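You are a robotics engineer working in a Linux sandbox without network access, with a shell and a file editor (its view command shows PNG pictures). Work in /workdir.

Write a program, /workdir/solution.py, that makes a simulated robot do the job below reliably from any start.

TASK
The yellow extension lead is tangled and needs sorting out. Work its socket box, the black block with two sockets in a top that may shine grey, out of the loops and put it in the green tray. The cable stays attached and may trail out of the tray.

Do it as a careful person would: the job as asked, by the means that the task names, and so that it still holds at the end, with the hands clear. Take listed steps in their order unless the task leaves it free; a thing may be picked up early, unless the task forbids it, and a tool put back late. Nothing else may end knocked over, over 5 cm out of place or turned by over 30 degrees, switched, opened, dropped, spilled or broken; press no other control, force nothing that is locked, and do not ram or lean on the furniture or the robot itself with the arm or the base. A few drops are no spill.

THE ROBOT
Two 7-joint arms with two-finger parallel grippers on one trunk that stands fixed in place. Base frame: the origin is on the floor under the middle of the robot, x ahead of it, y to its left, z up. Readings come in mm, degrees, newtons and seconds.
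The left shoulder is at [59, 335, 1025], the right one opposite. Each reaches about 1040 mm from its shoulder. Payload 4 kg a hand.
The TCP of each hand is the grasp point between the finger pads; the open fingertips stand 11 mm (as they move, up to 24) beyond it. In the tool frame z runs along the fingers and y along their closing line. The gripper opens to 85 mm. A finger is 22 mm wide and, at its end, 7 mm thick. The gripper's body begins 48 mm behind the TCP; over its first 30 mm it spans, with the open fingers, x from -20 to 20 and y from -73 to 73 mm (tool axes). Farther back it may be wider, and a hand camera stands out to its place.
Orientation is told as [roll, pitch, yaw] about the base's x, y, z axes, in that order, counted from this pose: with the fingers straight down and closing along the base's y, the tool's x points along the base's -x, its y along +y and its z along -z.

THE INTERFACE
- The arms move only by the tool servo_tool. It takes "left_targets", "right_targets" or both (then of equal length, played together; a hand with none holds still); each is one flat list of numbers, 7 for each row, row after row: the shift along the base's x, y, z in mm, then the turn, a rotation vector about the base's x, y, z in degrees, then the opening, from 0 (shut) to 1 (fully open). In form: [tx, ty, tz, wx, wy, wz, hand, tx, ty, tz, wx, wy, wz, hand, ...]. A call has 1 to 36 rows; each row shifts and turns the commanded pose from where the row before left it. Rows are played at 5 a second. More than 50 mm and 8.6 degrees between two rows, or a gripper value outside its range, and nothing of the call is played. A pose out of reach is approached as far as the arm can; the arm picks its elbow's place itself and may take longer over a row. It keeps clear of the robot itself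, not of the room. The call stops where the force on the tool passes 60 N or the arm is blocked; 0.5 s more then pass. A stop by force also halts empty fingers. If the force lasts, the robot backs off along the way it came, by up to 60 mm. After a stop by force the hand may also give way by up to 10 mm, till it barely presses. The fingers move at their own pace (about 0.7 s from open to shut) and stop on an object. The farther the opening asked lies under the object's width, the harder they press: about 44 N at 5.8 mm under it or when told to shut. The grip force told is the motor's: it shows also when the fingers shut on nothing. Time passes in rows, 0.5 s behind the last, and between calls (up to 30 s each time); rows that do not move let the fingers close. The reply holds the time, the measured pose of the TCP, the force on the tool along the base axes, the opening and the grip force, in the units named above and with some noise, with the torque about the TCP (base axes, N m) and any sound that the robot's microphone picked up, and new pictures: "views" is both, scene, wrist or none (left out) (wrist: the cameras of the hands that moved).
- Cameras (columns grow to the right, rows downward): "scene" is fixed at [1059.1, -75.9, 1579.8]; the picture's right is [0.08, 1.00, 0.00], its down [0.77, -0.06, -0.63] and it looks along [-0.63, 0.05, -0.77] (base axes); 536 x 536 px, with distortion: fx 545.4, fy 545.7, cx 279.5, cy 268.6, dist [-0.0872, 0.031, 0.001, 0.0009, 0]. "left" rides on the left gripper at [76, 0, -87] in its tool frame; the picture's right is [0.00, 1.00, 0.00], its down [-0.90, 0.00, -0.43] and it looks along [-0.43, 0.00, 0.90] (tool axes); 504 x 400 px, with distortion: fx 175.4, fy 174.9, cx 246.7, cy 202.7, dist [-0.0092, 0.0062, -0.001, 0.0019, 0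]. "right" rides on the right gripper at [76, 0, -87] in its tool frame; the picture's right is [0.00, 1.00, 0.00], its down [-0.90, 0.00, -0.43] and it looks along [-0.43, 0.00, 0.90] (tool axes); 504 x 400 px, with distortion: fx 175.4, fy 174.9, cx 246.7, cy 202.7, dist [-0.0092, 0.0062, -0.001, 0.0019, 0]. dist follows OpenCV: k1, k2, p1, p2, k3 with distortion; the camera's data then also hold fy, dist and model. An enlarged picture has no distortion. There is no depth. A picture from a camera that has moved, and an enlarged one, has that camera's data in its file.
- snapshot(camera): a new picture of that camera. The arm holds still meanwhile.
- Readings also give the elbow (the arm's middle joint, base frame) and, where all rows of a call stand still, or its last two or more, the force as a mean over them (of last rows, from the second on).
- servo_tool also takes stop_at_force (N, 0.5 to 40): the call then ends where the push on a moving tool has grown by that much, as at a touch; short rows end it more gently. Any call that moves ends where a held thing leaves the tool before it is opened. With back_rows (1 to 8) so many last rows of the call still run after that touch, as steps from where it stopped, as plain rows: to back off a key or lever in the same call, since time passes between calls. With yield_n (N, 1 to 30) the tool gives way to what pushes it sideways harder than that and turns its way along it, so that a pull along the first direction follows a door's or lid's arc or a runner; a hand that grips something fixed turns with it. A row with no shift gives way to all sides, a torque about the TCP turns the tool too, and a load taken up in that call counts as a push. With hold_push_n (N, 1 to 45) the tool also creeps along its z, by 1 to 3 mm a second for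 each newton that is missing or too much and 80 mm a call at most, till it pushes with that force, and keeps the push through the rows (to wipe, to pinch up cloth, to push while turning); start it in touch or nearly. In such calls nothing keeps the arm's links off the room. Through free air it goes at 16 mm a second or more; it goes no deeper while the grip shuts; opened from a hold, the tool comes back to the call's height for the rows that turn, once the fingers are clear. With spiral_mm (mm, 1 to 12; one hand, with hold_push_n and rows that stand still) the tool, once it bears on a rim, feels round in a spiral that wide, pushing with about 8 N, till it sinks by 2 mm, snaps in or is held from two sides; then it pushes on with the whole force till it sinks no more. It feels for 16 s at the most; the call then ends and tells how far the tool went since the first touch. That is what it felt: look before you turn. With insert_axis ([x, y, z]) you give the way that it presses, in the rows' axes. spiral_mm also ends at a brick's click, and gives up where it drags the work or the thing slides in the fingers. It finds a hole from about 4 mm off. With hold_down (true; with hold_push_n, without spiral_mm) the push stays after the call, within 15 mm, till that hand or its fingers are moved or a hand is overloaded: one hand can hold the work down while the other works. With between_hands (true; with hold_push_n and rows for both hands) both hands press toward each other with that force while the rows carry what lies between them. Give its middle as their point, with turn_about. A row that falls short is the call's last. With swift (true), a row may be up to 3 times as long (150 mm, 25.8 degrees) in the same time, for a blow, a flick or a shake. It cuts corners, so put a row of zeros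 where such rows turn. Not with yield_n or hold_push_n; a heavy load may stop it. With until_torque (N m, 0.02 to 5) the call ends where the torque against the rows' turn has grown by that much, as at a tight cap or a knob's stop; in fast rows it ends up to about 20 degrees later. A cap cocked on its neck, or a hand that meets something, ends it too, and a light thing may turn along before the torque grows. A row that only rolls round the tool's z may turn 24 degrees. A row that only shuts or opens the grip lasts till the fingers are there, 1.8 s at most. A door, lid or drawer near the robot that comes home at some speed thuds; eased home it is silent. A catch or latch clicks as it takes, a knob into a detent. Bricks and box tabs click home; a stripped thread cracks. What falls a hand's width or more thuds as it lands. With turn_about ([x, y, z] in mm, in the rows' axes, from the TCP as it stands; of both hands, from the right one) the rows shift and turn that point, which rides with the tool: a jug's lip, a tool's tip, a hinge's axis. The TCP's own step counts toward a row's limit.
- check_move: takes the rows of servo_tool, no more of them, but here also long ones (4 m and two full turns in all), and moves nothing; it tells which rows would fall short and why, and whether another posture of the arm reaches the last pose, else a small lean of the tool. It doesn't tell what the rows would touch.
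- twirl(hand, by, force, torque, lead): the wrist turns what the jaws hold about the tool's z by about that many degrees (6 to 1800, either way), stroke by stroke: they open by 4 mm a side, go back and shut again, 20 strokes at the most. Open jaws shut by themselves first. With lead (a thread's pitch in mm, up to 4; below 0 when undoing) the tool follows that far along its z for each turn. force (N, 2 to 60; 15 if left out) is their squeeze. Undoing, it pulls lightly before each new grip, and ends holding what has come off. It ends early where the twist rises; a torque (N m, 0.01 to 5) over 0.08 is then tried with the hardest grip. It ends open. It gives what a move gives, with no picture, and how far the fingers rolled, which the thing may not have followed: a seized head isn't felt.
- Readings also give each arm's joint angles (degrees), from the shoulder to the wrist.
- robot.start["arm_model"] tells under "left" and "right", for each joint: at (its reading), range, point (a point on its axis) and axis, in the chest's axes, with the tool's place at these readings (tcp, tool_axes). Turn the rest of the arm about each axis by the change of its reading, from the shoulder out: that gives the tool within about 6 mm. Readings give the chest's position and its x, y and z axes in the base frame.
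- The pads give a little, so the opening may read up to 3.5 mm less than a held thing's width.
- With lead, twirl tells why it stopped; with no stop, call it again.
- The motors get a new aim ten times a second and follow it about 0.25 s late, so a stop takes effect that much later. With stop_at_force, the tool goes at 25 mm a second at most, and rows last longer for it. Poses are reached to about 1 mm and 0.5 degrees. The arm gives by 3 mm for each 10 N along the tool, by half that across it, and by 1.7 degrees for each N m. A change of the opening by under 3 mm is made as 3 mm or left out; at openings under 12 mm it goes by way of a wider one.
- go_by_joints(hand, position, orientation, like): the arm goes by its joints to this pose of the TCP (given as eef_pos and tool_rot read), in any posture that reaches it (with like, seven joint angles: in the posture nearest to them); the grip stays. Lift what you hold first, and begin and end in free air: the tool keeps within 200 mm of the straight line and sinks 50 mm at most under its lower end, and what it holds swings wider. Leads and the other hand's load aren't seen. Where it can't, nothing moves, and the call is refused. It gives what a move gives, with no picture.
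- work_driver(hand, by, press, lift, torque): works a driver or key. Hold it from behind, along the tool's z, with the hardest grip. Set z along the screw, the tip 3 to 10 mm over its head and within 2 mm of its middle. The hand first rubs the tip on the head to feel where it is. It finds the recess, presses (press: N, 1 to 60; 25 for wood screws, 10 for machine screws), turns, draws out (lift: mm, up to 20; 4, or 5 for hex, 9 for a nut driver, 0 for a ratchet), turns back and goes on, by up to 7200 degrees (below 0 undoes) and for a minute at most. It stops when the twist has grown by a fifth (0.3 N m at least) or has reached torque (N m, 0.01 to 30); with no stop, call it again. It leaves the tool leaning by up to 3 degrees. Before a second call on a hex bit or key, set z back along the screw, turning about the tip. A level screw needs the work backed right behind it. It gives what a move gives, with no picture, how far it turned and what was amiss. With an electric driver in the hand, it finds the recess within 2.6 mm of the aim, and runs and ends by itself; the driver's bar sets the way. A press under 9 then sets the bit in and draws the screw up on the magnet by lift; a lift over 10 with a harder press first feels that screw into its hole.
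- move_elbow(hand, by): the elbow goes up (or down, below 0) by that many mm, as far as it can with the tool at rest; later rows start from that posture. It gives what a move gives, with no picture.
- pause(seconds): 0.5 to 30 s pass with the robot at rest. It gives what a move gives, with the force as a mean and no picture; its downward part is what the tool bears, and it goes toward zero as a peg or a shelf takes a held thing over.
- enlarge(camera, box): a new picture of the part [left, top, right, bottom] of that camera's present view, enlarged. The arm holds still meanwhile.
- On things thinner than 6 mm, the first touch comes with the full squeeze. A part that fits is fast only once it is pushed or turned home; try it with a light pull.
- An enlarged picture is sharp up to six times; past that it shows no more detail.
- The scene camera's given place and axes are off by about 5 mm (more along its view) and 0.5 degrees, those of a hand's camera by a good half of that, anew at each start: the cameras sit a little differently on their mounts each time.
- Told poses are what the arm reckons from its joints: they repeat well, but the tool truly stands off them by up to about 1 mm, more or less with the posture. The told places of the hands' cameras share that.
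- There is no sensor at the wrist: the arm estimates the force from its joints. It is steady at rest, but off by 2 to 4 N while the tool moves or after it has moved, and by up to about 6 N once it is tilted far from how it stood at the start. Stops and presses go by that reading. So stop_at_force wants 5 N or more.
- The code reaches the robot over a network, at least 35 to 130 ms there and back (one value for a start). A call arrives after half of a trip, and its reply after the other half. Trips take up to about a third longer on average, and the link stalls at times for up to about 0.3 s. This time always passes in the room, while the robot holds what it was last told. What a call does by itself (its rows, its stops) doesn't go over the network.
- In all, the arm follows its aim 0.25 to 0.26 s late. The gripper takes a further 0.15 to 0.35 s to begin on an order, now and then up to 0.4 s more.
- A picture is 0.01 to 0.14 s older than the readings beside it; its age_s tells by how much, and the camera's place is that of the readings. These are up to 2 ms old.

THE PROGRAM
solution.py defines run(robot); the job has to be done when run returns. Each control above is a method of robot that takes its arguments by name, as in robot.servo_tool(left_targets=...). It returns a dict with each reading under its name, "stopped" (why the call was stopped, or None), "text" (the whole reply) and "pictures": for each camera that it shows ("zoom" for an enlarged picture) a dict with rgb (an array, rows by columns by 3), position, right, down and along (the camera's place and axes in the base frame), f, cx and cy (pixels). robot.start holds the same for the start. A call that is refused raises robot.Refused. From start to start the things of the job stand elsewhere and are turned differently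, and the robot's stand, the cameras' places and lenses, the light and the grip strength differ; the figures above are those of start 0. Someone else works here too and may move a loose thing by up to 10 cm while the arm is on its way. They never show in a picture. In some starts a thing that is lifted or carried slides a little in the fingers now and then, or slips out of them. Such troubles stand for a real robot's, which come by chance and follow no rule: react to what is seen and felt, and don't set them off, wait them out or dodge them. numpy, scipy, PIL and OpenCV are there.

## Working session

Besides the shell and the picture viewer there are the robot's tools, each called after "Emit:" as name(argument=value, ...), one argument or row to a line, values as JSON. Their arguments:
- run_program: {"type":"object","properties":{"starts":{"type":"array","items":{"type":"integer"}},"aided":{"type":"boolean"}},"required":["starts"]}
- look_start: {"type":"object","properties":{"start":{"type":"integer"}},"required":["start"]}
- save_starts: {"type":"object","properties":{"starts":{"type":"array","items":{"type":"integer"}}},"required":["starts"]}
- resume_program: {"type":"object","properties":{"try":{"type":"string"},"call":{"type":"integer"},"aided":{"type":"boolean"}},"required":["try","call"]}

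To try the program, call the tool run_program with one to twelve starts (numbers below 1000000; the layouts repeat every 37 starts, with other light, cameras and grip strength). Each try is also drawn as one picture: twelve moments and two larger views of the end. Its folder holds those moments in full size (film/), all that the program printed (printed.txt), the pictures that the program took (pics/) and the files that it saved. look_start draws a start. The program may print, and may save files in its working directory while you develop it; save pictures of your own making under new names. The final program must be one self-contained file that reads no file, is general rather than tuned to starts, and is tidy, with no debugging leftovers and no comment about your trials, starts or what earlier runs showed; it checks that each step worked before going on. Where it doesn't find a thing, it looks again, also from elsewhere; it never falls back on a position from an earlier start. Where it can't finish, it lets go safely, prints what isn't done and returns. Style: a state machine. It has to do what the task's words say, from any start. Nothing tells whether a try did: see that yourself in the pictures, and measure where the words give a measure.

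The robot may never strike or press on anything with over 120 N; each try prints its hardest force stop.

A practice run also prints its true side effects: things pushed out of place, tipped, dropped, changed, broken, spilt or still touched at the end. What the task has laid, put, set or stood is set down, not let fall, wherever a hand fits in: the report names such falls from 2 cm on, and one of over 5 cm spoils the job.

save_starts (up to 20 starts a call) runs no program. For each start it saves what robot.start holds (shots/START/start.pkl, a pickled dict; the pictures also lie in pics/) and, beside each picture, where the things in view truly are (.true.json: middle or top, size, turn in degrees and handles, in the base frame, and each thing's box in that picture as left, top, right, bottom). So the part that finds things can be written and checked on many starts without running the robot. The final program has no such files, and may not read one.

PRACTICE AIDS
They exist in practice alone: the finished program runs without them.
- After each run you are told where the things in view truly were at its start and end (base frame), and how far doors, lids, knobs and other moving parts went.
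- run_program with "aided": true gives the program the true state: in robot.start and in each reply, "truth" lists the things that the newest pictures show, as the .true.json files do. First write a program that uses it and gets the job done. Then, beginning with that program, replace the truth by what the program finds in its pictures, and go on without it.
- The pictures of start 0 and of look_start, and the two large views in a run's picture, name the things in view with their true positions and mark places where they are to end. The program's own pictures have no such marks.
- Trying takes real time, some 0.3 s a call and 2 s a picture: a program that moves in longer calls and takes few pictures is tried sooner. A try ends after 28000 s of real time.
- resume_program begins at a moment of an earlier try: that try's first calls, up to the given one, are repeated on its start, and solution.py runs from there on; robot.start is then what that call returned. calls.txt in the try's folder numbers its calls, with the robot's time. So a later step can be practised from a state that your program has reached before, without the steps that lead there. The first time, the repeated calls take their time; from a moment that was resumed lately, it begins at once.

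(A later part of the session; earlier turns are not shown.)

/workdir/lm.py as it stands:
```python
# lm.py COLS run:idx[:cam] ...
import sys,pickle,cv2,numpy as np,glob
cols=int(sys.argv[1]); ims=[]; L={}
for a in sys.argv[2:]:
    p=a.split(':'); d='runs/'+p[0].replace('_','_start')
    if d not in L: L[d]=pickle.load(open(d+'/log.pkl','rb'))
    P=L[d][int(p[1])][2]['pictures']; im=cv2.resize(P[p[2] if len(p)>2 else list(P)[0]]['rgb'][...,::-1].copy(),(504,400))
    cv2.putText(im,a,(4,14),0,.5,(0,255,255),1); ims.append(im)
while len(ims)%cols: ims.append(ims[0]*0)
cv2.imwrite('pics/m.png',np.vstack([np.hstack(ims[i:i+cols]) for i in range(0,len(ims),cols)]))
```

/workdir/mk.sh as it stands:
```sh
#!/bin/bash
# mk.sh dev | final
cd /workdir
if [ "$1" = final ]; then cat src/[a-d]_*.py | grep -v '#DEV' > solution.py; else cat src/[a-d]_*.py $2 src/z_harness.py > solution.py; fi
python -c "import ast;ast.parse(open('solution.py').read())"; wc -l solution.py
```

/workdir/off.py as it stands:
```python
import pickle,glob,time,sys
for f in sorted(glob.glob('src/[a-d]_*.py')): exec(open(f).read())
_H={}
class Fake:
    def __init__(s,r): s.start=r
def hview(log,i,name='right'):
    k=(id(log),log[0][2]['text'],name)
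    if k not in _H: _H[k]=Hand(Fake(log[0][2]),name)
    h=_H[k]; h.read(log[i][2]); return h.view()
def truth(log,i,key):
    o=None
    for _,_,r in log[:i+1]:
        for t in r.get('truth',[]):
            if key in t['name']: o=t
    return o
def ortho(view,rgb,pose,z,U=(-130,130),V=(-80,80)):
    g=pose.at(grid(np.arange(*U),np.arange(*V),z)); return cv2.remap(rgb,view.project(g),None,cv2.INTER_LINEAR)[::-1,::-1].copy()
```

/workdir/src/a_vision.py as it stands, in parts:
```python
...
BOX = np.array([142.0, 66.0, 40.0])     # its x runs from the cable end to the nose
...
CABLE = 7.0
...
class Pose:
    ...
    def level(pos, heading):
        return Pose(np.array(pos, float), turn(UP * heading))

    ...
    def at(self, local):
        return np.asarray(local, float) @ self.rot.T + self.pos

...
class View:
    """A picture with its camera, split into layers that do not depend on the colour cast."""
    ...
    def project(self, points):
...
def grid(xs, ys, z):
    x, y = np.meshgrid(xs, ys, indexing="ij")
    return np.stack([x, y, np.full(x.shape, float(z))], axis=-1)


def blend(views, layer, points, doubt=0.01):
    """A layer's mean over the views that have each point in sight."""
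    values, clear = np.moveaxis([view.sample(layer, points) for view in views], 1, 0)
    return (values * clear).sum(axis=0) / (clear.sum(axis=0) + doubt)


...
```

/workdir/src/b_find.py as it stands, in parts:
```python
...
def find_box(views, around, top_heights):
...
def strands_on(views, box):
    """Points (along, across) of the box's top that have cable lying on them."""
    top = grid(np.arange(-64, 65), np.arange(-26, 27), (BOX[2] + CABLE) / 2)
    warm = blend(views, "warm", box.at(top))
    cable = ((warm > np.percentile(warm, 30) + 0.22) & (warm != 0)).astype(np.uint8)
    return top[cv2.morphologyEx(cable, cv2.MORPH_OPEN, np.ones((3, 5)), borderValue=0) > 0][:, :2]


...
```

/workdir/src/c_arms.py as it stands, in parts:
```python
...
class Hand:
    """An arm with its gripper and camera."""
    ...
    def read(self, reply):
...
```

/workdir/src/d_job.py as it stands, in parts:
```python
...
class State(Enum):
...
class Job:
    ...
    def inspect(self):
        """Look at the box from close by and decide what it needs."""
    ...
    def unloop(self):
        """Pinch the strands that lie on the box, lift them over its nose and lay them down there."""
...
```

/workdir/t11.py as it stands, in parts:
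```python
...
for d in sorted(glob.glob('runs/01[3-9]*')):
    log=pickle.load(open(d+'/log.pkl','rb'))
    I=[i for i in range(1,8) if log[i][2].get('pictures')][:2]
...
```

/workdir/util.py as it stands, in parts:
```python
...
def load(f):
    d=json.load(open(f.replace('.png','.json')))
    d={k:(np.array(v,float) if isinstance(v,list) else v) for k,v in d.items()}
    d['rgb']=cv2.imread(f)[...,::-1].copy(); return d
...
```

```bash
cd /workdir; for s in 12 4 10; do echo == $s; cut -c1-220 runs/014_start$s/full.txt | sed -n 14,58p; done; python lm.py 3 014_12:15 014_12:16 014_4:15 014_4:16 014_10:15 014_10:16
```

```text
== 12
box [ 736. -223.  757.] 23 4 0.77 0.6
strands 438 (array([-64., -26.]), array([-40.,  26.]))
UNLOOP
pinch -79 -53.0 21.0 73
   #7 t=26.2 r [685, -302, 819] [0, 0, -84] [0, 1, 0] 51.1 [-11, 59, -31, 61, 28, 67, 78] 
   #8 t=28.5 r [684, -303, 777] [0, 0, -84] [0, 2, -1] 51.1 [-10, 62, -30, 63, 30, 63, 76] 
   #9 t=31.0 r [684, -303, 776] [0, 0, -84] [0, 0, 0] 9.0 [-10, 62, -30, 63, 30, 63, 77] 
        T  box [735.0, -223.0, 754.0] 24 178
   #10 t=37.3 r [859, -228, 771] [19, -5, -68] [0, 0, 0] 8.2 [0, 75, -32, 34, 35, 56, 94] 
        T  box [734.0, -223.0, 754.0] 24 178
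   #11 t=38.7 r [858, -228, 770] [20, -5, -68] [-1, 0, 2] 34.3 [-1, 75, -31, 36, 35, 55, 94] 
        T  box [734.0, -224.0, 754.0] 24 178
   #12 t=40.3 r [836, -238, 763] [13, -4, -68] [1, 2, 0] 85.0 [0, 76, -32, 30, 34, 64, 96] 
        T  box [718.0, -229.0, 754.0] 24 174
   #13 t=42.6 r [813, -249, 857] [12, -4, -67] [1, 1, -3] 85.0 [-1, 68, -32, 33, 32, 72, 97] 
        T  box [719.0, -230.0, 754.0] 24 177
INSPECT
   #14 t=46.8 r [581, -207, 876] [0, 25, -171] [3, 2, -1] 85.0 [12, 28, -2, 111, 12, 16, -16] 
        T  box [719.0, -230.0, 753.0] 24 177
   #15 t=48.0 r [678, -294, 867] [0, 25, -170] [-1, 1, -2] 85.0 [-6, 38, -12, 94, 10, 24, -1] 
   #16 t=50.0 r [718, -181, 866] [0, 25, -171] [1, 0, -1] 85.0 [11, 44, -5, 82, 11, 29, -13] 
box [ 721. -227.  756.] 24 4 0.71 0.49
strands 653 (array([ 13., -26.]), array([53., 26.]))
UNLOOP
pinch 9 -53.0 21.0 68
   #17 t=53.9 r [750, -272, 817] [0, 0, -88] [0, 1, 0] 51.1 [-2, 69, -27, 35, 25, 80, 79] 
   #18 t=56.2 r [751, -274, 790] [0, 0, -88] [-1, -1, 2] 51.5 [-3, 71, -28, 36, 27, 77, 79] stopped in row 5 (right hand): the force on the tool changed by as much as was asked; the commanded pose now l
        T  box [719.0, -231.0, 753.0] 24 174
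   #19 t=57.2 r [751, -274, 791] [0, 0, -88] [-1, -2, 2] 51.5 [-3, 70, -28, 36, 27, 77, 78] 
   #20 t=59.7 r [751, -270, 854] [0, 0, -87] [2, 1, 0] 51.1 [-1, 67, -28, 32, 26, 84, 80] 
        T  box [719.0, -230.0, 753.0] 24 176
INSPECT
   #21 t=63.0 r [567, -211, 876] [0, 25, -171] [0, 0, 0] 85.0 [14, 27, 0, 114, 8, 14, -13] 
   #22 t=64.2 r [662, -298, 866] [0, 25, -171] [0, 1, -1] 85.0 [-6, 37, -10, 98, 7, 21, 2] 
   #23 t=66.2 r [704, -185, 867] [0, 25, -171] [1, 0, -2] 85.0 [12, 42, -3, 86, 8, 28, -10] 
box [ 722. -228.  758.] 24 4 0.78 0.41
strands 574 (array([ 10., -26.]), array([45., 26.]))
UNLOOP
pinch 3 -53.0 21.0 69
   #24 t=70.0 r [747, -276, 822] [1, 0, -86] [2, 1, 0] 51.1 [-3, 67, -27, 38, 25, 78, 80] 
   #25 t=72.5 r [746, -276, 790] [0, 0, -86] [0, 0, 1] 51.5 [-3, 70, -26, 38, 25, 76, 80] stopped in row 5 (right hand): the force on the tool changed by as much as was asked; the commanded pose now l
        T  box [719.0, -231.0, 753.0] 24 173
   #26 t=73.4 r [745, -276, 790] [0, 0, -86] [0, 0, 1] 51.5 [-3, 70, -26, 39, 25, 76, 80] 
   #27 t=75.9 r [747, -272, 856] [0, 0, -86] [1, 1, -1] 51.1 [-1, 66, -26, 33, 24, 84, 81] 
        T  box [719.0, -230.0, 753.0] 24 176
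== 4
box [ 733. -224.  754.] 23 3 0.78 0.61
strands 638 (array([-64., -26.]), array([-37.,  26.]))
UNLOOP
pinch -77 -53.0 21.0 70
   #7 t=28.2 r [683, -304, 815] [0, 0, -87] [-1, 1, -2] 51.2 [-1, 55, -8, 62, 8, 63, 86] 
   #8 t=30.4 r [682, -303, 775] [0, 0, -87] [-1, 2, -1] 51.2 [-2, 58, -8, 64, 8, 59, 86] 
   #9 t=32.5 r [682, -304, 775] [0, 0, -86] [-3, 2, -2] 8.5 [-2, 58, -8, 63, 8, 60, 86] 
        T  box [735.0, -224.0, 754.0] 24 178
   #10 t=38.9 r [856, -229, 767] [18, -5, -68] [0, 0, 2] 8.1 [5, 73, -9, 33, 10, 55, 102] 
        T  box [734.0, -224.0, 754.0] 24 178
   #11 t=40.3 r [856, -229, 767] [17, -5, -68] [-1, 1, 3] 34.5 [5, 74, -9, 32, 10, 57, 102] 
   #12 t=42.0 r [832, -240, 760] [14, -4, -68] [0, -1, -1] 85.2 [4, 72, -10, 35, 10, 58, 103] 
        T  box [716.0, -230.0, 754.0] 24 173
   #13 t=44.4 r [809, -249, 854] [11, -3, -67] [-1, 0, -4] 85.2 [3, 65, -10, 34, 10, 70, 104] 
        T  box [717.0, -229.0, 753.0] 25 177
INSPECT
   #14 t=48.9 r [578, -208, 873] [0, 25, -171] [-1, 0, -1] 85.2 [23, 29, 12, 112, -16, 16, 10] 
        T  box [717.0, -229.0, 753.0] 25 176
   #15 t=50.9 r [673, -295, 865] [0, 25, -171] [0, 1, -1] 85.2 [6, 37, 6, 96, -19, 23, 24] 
   #16 t=52.9 r [716, -183, 864] [0, 25, -171] [-1, -1, -2] 85.2 [22, 44, 15, 84, -17, 29, 9] 
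box [ 717. -229.  754.] 24 3 0.76 0.51
strands 719 (array([ 13., -26.]), array([53., 26.]))
UNLOOP
pinch 8 -53.0 21.0 68
   #17 t=56.7 r [747, -275, 816] [0, 0, -88] [0, 1, 0] 51.2 [3, 66, -5, 38, 5, 76, 86] 
   #18 t=59.1 r [746, -278, 787] [0, 0, -88] [-1, 1, -1] 51.2 [3, 67, -5, 40, 5, 73, 86] stopped in row 5 (right hand): the force on the tool changed by as much as was asked; the commanded pose now l
        T  box [717.0, -230.0, 753.0] 25 176
   #19 t=60.8 r [746, -277, 787] [0, 0, -88] [0, 1, -2] 51.2 [3, 67, -5, 40, 5, 73, 86] 
   #20 t=62.6 r [746, -274, 855] [0, 0, -88] [0, 1, -1] 51.2 [3, 64, -5, 35, 5, 81, 86] 
INSPECT
   #21 t=65.8 r [562, -214, 874] [0, 25, -171] [0, -1, 0] 85.2 [24, 27, 13, 115, -18, 14, 12] 
   #22 t=67.2 r [658, -299, 863] [0, 25, -170] [-1, 2, 0] 85.2 [4, 36, 5, 99, -18, 22, 24] 
   #23 t=68.5 r [700, -188, 864] [0, 25, -171] [0, -1, -2] 85.2 [23, 42, 16, 87, -18, 28, 10] 
box [ 717. -230.  754.] 24 4 0.73 0.46
strands 709 (array([ 11., -26.]), array([45., 26.]))
UNLOOP
pinch 0 -53.0 21.0 66
   #24 t=72.4 r [738, -277, 815] [0, 0, -89] [-1, 0, -3] 51.2 [3, 64, -5, 41, 4, 75, 85] 
   #25 t=74.7 r [739, -280, 788] [0, 0, -89] [-1, 0, 4] 51.6 [3, 66, -5, 42, 4, 72, 85] stopped in row 5 (right hand): the force on the tool changed by as much as was asked; the commanded pose now l
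        T  box [717.0, -231.0, 752.0] 25 173
   #26 t=75.7 r [739, -279, 788] [0, 0, -89] [0, -1, 4] 51.6 [3, 66, -5, 42, 4, 72, 85] 
   #27 t=77.6 r [739, -275, 853] [0, 0, -90] [2, 1, 0] 51.2 [3, 62, -5, 39, 5, 79, 84] 
        T  box [717.0, -230.0, 753.0] 25 176
INSPECT
   #28 t=81.0 r [562, -215, 874] [0, 25, -171] [-1, -1, -1] 85.2 [25, 27, 14, 115, -18, 14, 12] 
== 10
box [ 734. -223.  755.] 23 3 0.8 0.61
strands 638 (array([-64., -26.]), array([-37.,  26.]))
UNLOOP
pinch -78 -53.0 21.0 70
   #7 t=27.6 r [684, -301, 816] [0, 0, -87] [-1, 2, 0] 51.2 [-20, 69, -62, 60, 57, 78, 61] 
   #8 t=29.7 r [684, -302, 777] [0, 0, -87] [-2, 0, 3] 51.2 [-19, 71, -60, 62, 58, 74, 60] 
   #9 t=31.4 r [683, -302, 777] [0, 0, -87] [-3, 0, 4] 7.3 [-19, 71, -60, 62, 58, 75, 60] 
        T  box [736.0, -222.0, 754.0] 25 178
   #10 t=37.8 r [857, -228, 769] [20, -5, -68] [0, 2, 3] 6.5 [-6, 80, -61, 37, 68, 61, 85] 
        T  box [736.0, -223.0, 754.0] 25 178
   #11 t=39.1 r [858, -229, 769] [20, -5, -68] [-2, 2, 2] 34.3 [-6, 80, -61, 36, 67, 62, 85] 
   #12 t=40.8 r [833, -240, 762] [13, -4, -67] [1, 1, 2] 85.3 [-5, 81, -61, 32, 64, 70, 89] 
        T  box [715.0, -228.0, 754.0] 26 174
   #13 t=43.1 r [810, -248, 856] [12, -4, -67] [-3, 2, 0] 85.3 [-6, 73, -61, 34, 60, 78, 90] 
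        T  box [716.0, -228.0, 754.0] 26 176
INSPECT
   #14 t=46.9 r [580, -209, 875] [0, 25, -171] [0, 1, 0] 85.3 [-9, 33, -33, 111, 55, 24, -55] 
        T  box [716.0, -228.0, 753.0] 26 177
   #15 t=48.1 r [675, -294, 864] [0, 24, -171] [-2, 1, 1] 85.3 [-22, 45, -40, 94, 49, 32, -32] 
   #16 t=49.3 r [718, -180, 866] [0, 25, -171] [-1, 0, -1] 85.3 [-6, 49, -37, 82, 51, 39, -41] 
box [ 717. -227.  755.] 25 4 0.74 0.43
strands 777 (array([ 11., -26.]), array([56., 26.]))
UNLOOP
pinch 9 -53.0 21.0 67
   #17 t=53.5 r [747, -271, 815] [0, 0, -87] [-2, 1, 0] 51.2 [-7, 74, -55, 36, 51, 85, 72] 
   #18 t=55.7 r [748, -273, 789] [0, 0, -88] [-2, -1, 5] 51.5 [-8, 76, -55, 37, 54, 83, 70] stopped in row 4 (right hand): the force on the tool changed by as much as was asked; the commanded pose now l
        T  box [715.0, -229.0, 752.0] 26 173
   #19 t=56.6 r [748, -272, 790] [0, 0, -88] [-2, -3, 6] 51.5 [-8, 76, -55, 37, 54, 83, 70] 
        T  box [716.0, -229.0, 752.0] 26 174
   #20 t=58.5 r [748, -269, 854] [0, 0, -88] [-1, 2, 0] 51.2 [-6, 71, -55, 32, 51, 89, 72] 
        T  box [716.0, -228.0, 753.0] 26 176
INSPECT
   #21 t=61.7 r [562, -212, 875] [0, 25, -171] [-1, 2, -1] 85.3 [0, 28, -20, 114, 45, 18, -47] 
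   #22 t=62.9 r [658, -297, 864] [0, 25, -171] [0, 1, -2] 85.3 [-18, 40, -31, 98, 40, 26, -26] 
   #23 t=64.0 r [699, -184, 865] [0, 25, -171] [-2, -1, -1] 85.3 [-2, 45, -27, 86, 41, 32, -36] 
box [ 717. -227.  754.] 26 4 0.67 0.35
strands 746 (array([ 10., -26.]), array([52., 26.]))
UNLOOP
pinch 5 -53.0 21.0 67
   #24 t=67.9 r [744, -272, 816] [0, 0, -88] [-3, 0, 0] 51.2 [-7, 72, -49, 37, 46, 83, 72] 
   #25 t=70.2 r [745, -274, 789] [0, 0, -88] [-4, 0, 6] 51.5 [-7, 74, -48, 38, 46, 80, 72] stopped in row 5 (right hand): the force on the tool changed by as much as was asked; the commanded pose now l
        T  box [715.0, -229.0, 752.0] 26 173
   #26 t=71.1 r [745, -274, 790] [0, 0, -88] [-2, 0, 5] 51.5 [-7, 73, -48, 38, 46, 80, 72] 
        T  box [715.0, -229.0, 752.0] 26 174
   #27 t=73.0 r [744, -271, 853] [0, 0, -87] [0, 0, 0] 51.2 [-6, 69, -48, 35, 44, 86, 73] 
```

View /workdir/pics/m.png

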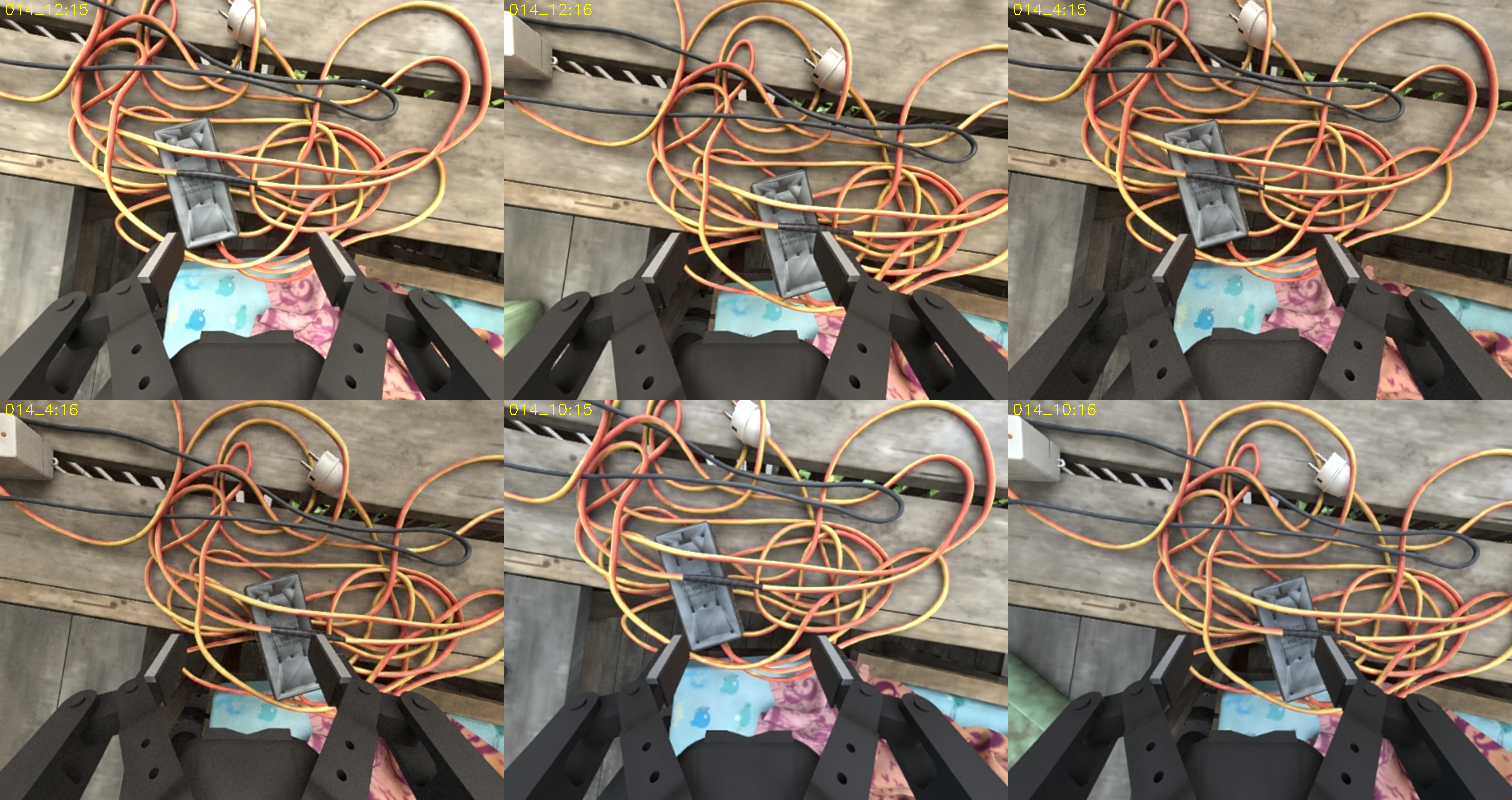

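```bash
cd /workdir; cat > src/x_unloop.py <<'E'

FILM = True
def run(robot):
    job = Job(robot)
    T = {t["name"]: t for t in robot.start["truth"]}
    job.tray = Pose.level(np.array(T["pale green tray"]["centre"]) + [0, 0, .5], T["pale green tray"]["yaw"])
    job.sightings = [np.array(T["black socket box"]["centre"])]
    c = View(robot.start["pictures"]["scene"]).project(job.sightings[0][None] + [50, 0, 20])[0]
    play = Hand.play
    def filmed(self, rows, **o):
        o["views"] = "wrist"
        play(self, rows, **o)
        robot.enlarge(camera="scene", box=[int(c[0] - 70), int(c[1] - 60), int(c[0] + 70), int(c[1] + 60)])
    for k in range(3):
        print("INSPECT")
        if job.inspect() != State.UNLOOP or k == 2: break
        print("UNLOOP")
        if FILM: Hand.play = filmed
        job.unloop()
        Hand.play = play
    print("End", len(job.strands), job.box.pos.round())
E
./mk.sh dev src/x_unloop.py
```

```text
918 solution.py
```

Emit:
run_program(
  starts=[4,10,9],
  aided=true,
)

```text
start 4: the program ran to its end; ended at 36 s after 20 calls; force stops 0; side effects: none; picture: runs/015_start4/film.png
truly, at the start (base frame, mm): black socket box middle [733.0, -224.0, 754.0], turned -157.0 degrees; pale green tray middle [426.0, 379.0, 742.0], turned 125.0 degrees; long orange lead middle [772.0, -283.0, 730.0]; cream plug of the power strip middle [736.0, 465.0, 743.0], turned -139.0 degrees
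truly, at the end (base frame, mm): black socket box middle [722.0, -228.0, 754.0], turned -157.0 degrees; pale green tray middle [426.0, 379.0, 742.0], turned 125.0 degrees; long orange lead middle [789.0, -275.0, 729.0]; white plug of the long lead middle [933.0, -249.0, 745.0], turned -28.0 degrees; cream plug of the power strip middle [736.0, 465.0, 743.0], turned -139.0 degrees; white power strip middle [891.0, 217.0, 740.0], turned -82.0 degrees
INSPECT UNLOOP INSPECT End 0 [ 722. -228.  755.] | tilt 174 | short: 0

start 10: the program ran to its end; ended at 50 s after 31 calls; force stops 0; side effects: none; picture: runs/015_start10/film.png
truly, at the start (base frame, mm): black socket box middle [733.0, -224.0, 754.0], turned -157.0 degrees; pale green tray middle [490.0, 167.0, 742.0], turned 148.0 degrees; tool drawer middle [453.0, 294.0, 606.0], slid to 0.0 (shut 0.0, open 260.0); cream plug of the power strip middle [736.0, 465.0, 743.0], turned -139.0 degrees
truly, at the end (base frame, mm): black socket box middle [718.0, -228.0, 753.0], turned -155.0 degrees; pale green tray middle [490.0, 167.0, 742.0], turned 148.0 degrees; long orange lead middle [784.0, -278.0, 731.0]; white plug of the long lead middle [933.0, -249.0, 745.0], turned -28.0 degrees; tool drawer middle [453.0, 294.0, 606.0], slid to 0.0 (shut 0.0, open 260.0); cream plug of the power strip middle [736.0, 465.0, 743.0], turned -139.0 degrees
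truly, parts that move: tool drawer slides from 0 (shut) to 260 (open) mm: 0 at the start, 0 to 0 on the way, 0 at the end
INSPECT UNLOOP INSPECT UNLOOP INSPECT End 742 [ 719. -227.  755.] | tilt 176 | short: 0

start 9: the program ran to its end; ended at 35 s after 20 calls; force stops 0; side effects: none; picture: runs/015_start9/film.png
truly, at the start (base frame, mm): black socket box middle [683.0, -224.0, 754.0], turned -157.0 degrees; pale green tray middle [526.0, 243.0, 742.0], turned -90.0 degrees; cream plug of the power strip middle [686.0, 465.0, 743.0], turned -139.0 degrees; tool drawer middle [403.0, 294.0, 606.0], slid to 0.0 (shut 0.0, open 260.0); long orange lead middle [722.0, -283.0, 730.0]; white power strip middle [841.0, 217.0, 740.0], turned -82.0 degrees; grey and orange lead of the power strip middle [845.0, 282.0, 735.0]
truly, at the end (base frame, mm): black socket box middle [665.0, -231.0, 754.0], turned -156.0 degrees; pale green tray middle [526.0, 243.0, 742.0], turned -90.0 degrees; long orange lead middle [737.0, -275.0, 730.0]; white plug of the long lead middle [882.0, -248.0, 745.0], turned -28.0 degrees; cream plug of the power strip middle [686.0, 465.0, 743.0], turned -139.0 degrees; tool drawer middle [403.0, 294.0, 606.0], slid to 0.0 (shut 0.0, open 260.0); white power strip middle [841.0, 217.0, 740.0], turned -82.0 degrees; grey and orange lead of the power strip middle [847.0, 281.0, 734.0]
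truly, parts that move: tool drawer slides from 0 (shut) to 260 (open) mm: 0 at the start, 0 to 0 on the way, 0 at the end
INSPECT UNLOOP INSPECT End 0 [ 664. -230.  754.] | tilt 174 | short: 0
```

```bash
cd /workdir; grep '#' runs/015_start10/full.txt | cut -c1-100 | head -14; python lm.py 4 015_10:10 015_10:12 015_10:14 015_10:16 015_10:11 015_10:13 015_10:15 015_10:17 015_9:11 015_9:13 015_9:15 015_9:17
```

```text
   #1 t=6.0 r [578, -207, 874] [0, 25, -171] [3, 1, -2] 85.3 [-12, 34, -39, 110, 60, 28, -59] 
   #2 t=7.5 r [674, -295, 864] [0, 25, -171] [-1, 1, -1] 85.3 [-24, 46, -43, 95, 54, 33, -36] 
   #3 t=9.0 r [715, -180, 864] [0, 25, -171] [0, 0, -2] 85.3 [-8, 50, -40, 82, 55, 40, -43] 
   #4 t=13.1 r [685, -303, 817] [0, 0, -86] [-1, 0, 1] 51.2 [-19, 68, -61, 60, 56, 78, 62] 
   #6 t=15.2 r [684, -303, 776] [0, 0, -86] [-3, 3, 1] 51.2 [-20, 71, -60, 62, 59, 74, 60] 
   #8 t=17.2 r [684, -303, 778] [0, 0, -86] [-3, 1, 2] 6.0 [-19, 72, -60, 61, 58, 75, 61] 
   #10 t=23.6 r [857, -228, 769] [20, -5, -68] [0, 2, 2] 6.0 [-6, 80, -59, 36, 65, 62, 86] 
   #12 t=25.1 r [857, -228, 769] [20, -5, -68] [-1, 2, 2] 34.1 [-6, 80, -59, 36, 65, 62, 86] 
   #14 t=26.8 r [833, -239, 762] [14, -4, -67] [-1, 0, -1] 84.8 [-5, 81, -59, 32, 62, 69, 89] 
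   #16 t=29.2 r [812, -250, 857] [12, -3, -67] [0, 1, 1] 84.8 [-6, 73, -62, 32, 61, 79, 91] 
   #18 t=33.0 r [579, -208, 876] [0, 25, -171] [0, 1, 0] 84.8 [-9, 33, -33, 110, 54, 24, -54] 
   #19 t=34.2 r [675, -294, 865] [0, 25, -171] [0, 3, 1] 84.8 [-22, 44, -39, 94, 49, 31, -32] 
   #20 t=35.4 r [718, -180, 866] [1, 25, -171] [0, 1, 0] 84.8 [-5, 49, -36, 81, 50, 39, -40] 
   #21 t=39.2 r [745, -273, 815] [0, 0, -88] [-2, -1, -1] 50.7 [-8, 74, -56, 37, 53, 85, 70] 
```

View /workdir/pics/m.png

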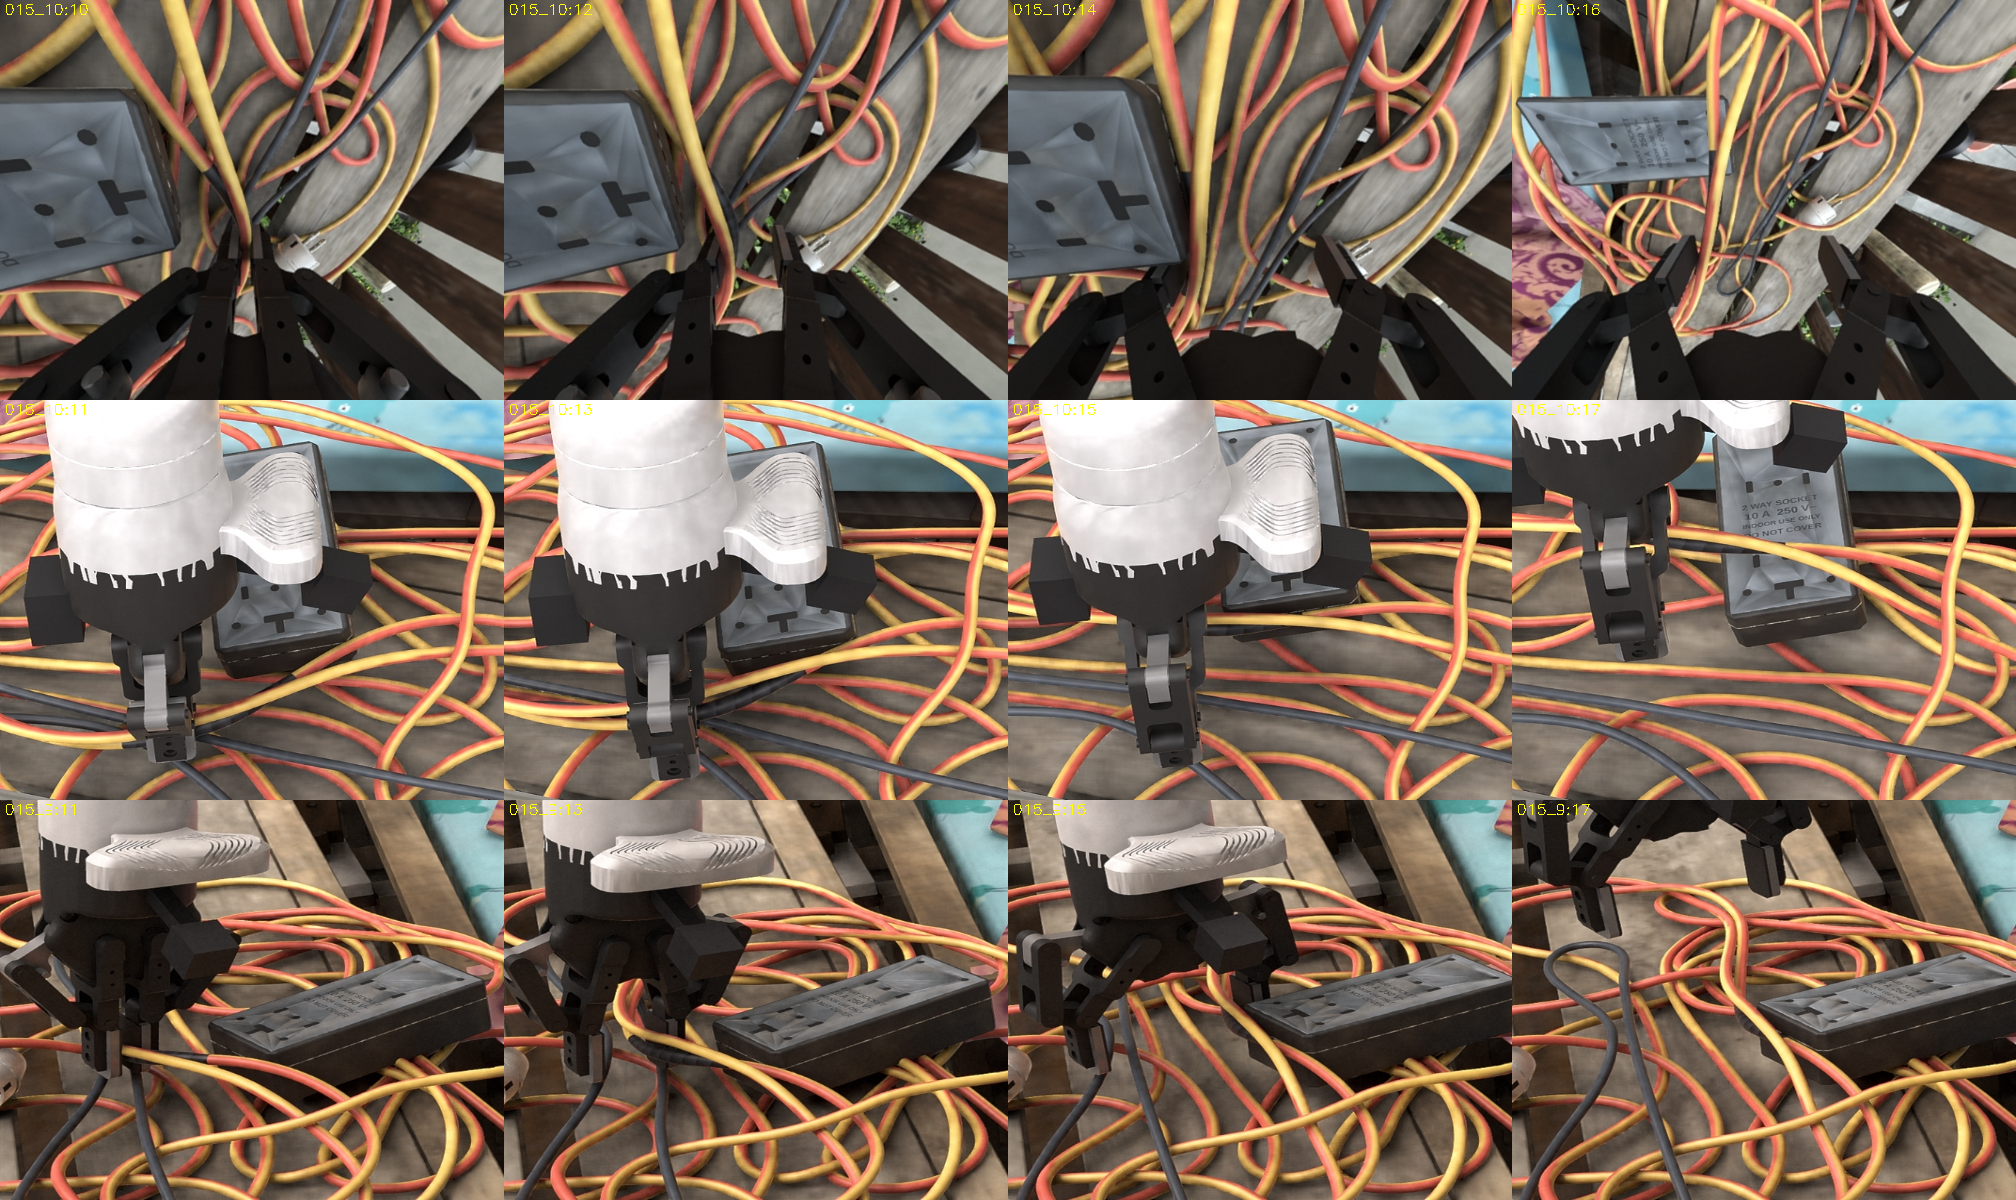

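```bash
cd /workdir; for d in runs/01[2-5]*; do echo -n "$d: "; grep '^strands' $d/full.txt | head -3 | sed 's/array//g; s/strands//' | tr '\n' ';'; echo; done
cat > t12.py <<'E'
exec(open('off.py').read())
import builtins
cols=[]
for a in sys.argv[1:]:
    p=a.split(':'); log=pickle.load(open('runs/'+p[0].replace('_','_start')+'/log.pkl','rb')); i=int(p[1])
    hview(log,0); vs=[hview(log,k,list(log[k][2]['pictures'])[0]) for k in (i,i+1,i+2)]
    b=truth(log,i+2,'box'); box=find_box(vs,np.array(b['centre']),720+np.arange(30,81,10))
    top=grid(np.arange(-90,91),np.arange(-45,46),(BOX[2]+CABLE)/2); g=box.at(top)
    ims=[cv2.remap(list(log[i+1][2]['pictures'].values())[0]['rgb'][...,::-1].copy(),vs[1].project(g),None,cv2.INTER_LINEAR)]
    L=blend(vs,'light',g); med=np.median(L[26:-26,19:-19])
    ims.append(cv2.cvtColor(np.clip(128+(L-med)*160,0,255).astype(np.uint8),cv2.COLOR_GRAY2BGR))
    m=np.zeros(L.shape+(3,),np.uint8); m[L<med-0.25]=(120,0,0); m[L<med-0.4]=(255,0,0)
    S=strands_on(vs,box).astype(int)
    for u,v in S: m[u+90,v+45,2]=255
    ims.append(m)
    cols.append(np.vstack([cv2.resize(x[::-1,::-1],None,fx=2,fy=2) for x in ims]))
cv2.imwrite('pics/m.png',np.hstack(cols))
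E
python t12.py 014_12:14 014_12:21 014_4:14 014_10:21 013_3:14 014_5:14 014_6:14 014_9:14 014_13:14 014_13:4
```

```text
runs/012_start0: 
runs/012_start11: 
runs/012_start19: 
runs/012_start2: 
runs/013_start1:  611 (([-64., -26.]), ([-37.,  26.])); 0 0; 0 0;
runs/013_start12:  451 (([-64., -26.]), ([-40.,  26.])); 0 0; 0 0;
runs/013_start14:  443 (([-64., -26.]), ([-42.,  26.])); 0 0;
runs/013_start19:  637 (([-64., -26.]), ([-37.,  26.])); 0 0; 0 0;
runs/013_start2:  654 (([-64., -26.]), ([-36.,  26.])); 0 0; 0 0;
runs/013_start3:  292 (([-64., -26.]), ([-43.,  26.])); 461 (([ 10., -26.]), ([42., 26.])); 0 0;
runs/013_start7:  645 (([-64., -26.]), ([-37.,  26.])); 0 0; 0 0;
runs/013_start8:  396 (([-64., -26.]), ([-41.,  26.])); 0 0; 0 0;
runs/014_start10:  638 (([-64., -26.]), ([-37.,  26.])); 777 (([ 11., -26.]), ([56., 26.])); 746 (([ 10., -26.]), ([52., 26.]));
runs/014_start12:  438 (([-64., -26.]), ([-40.,  26.])); 653 (([ 13., -26.]), ([53., 26.])); 574 (([ 10., -26.]), ([45., 26.]));
runs/014_start13:  547 (([-64., -26.]), ([-39.,  26.])); 0 0; 0 0;
runs/014_start14:  438 (([-64., -26.]), ([-41.,  26.])); 0 0; 0 0;
runs/014_start4:  638 (([-64., -26.]), ([-37.,  26.])); 719 (([ 13., -26.]), ([53., 26.])); 709 (([ 11., -26.]), ([45., 26.]));
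runs/014_start5:  695 (([-64., -26.]), ([-36.,  26.])); 0 0; 0 0;
runs/014_start6:  642 (([-64., -26.]), ([-37.,  26.])); 0 0; 0 0;
runs/014_start9:  667 (([-64., -26.]), ([-37.,  26.])); 0 0; 0 0;
runs/015_start10:  647 (([-64., -26.]), ([-36.,  26.])); 767 (([ 10., -26.]), ([51., 26.])); 742 (([  8., -26.]), ([46., 26.]));
runs/015_start4:  630 (([-64., -26.]), ([-37.,  26.])); 0 0;
runs/015_start9:  652 (([-64., -26.]), ([-37.,  26.])); 0 0;
box [ 721. -227.  756.] 24 4 0.71 0.49
box [ 722. -228.  758.] 24 4 0.78 0.42
box [ 717. -229.  754.] 24 3 0.76 0.5
box [ 717. -227.  754.] 26 4 0.67 0.35
box [ 721. -229.  755.] 22 3 0.78 0.49
box [ 719. -224.  757.] 25 7 0.86 0.5
box [ 718. -227.  756.] 24 6 0.85 0.55
box [ 668. -229.  755.] 24 5 0.88 0.6
box [ 723. -229.  756.] 24 5 0.87 0.63
box [ 734. -225.  756.] 23 3 0.78 0.61grep: runs/012_start0/full.txt: No such file or directory
grep: runs/012_start11/full.txt: No such file or directory
grep: runs/012_start19/full.txt: No such file or directory
grep: runs/012_start2/full.txt: No such file or directory
```

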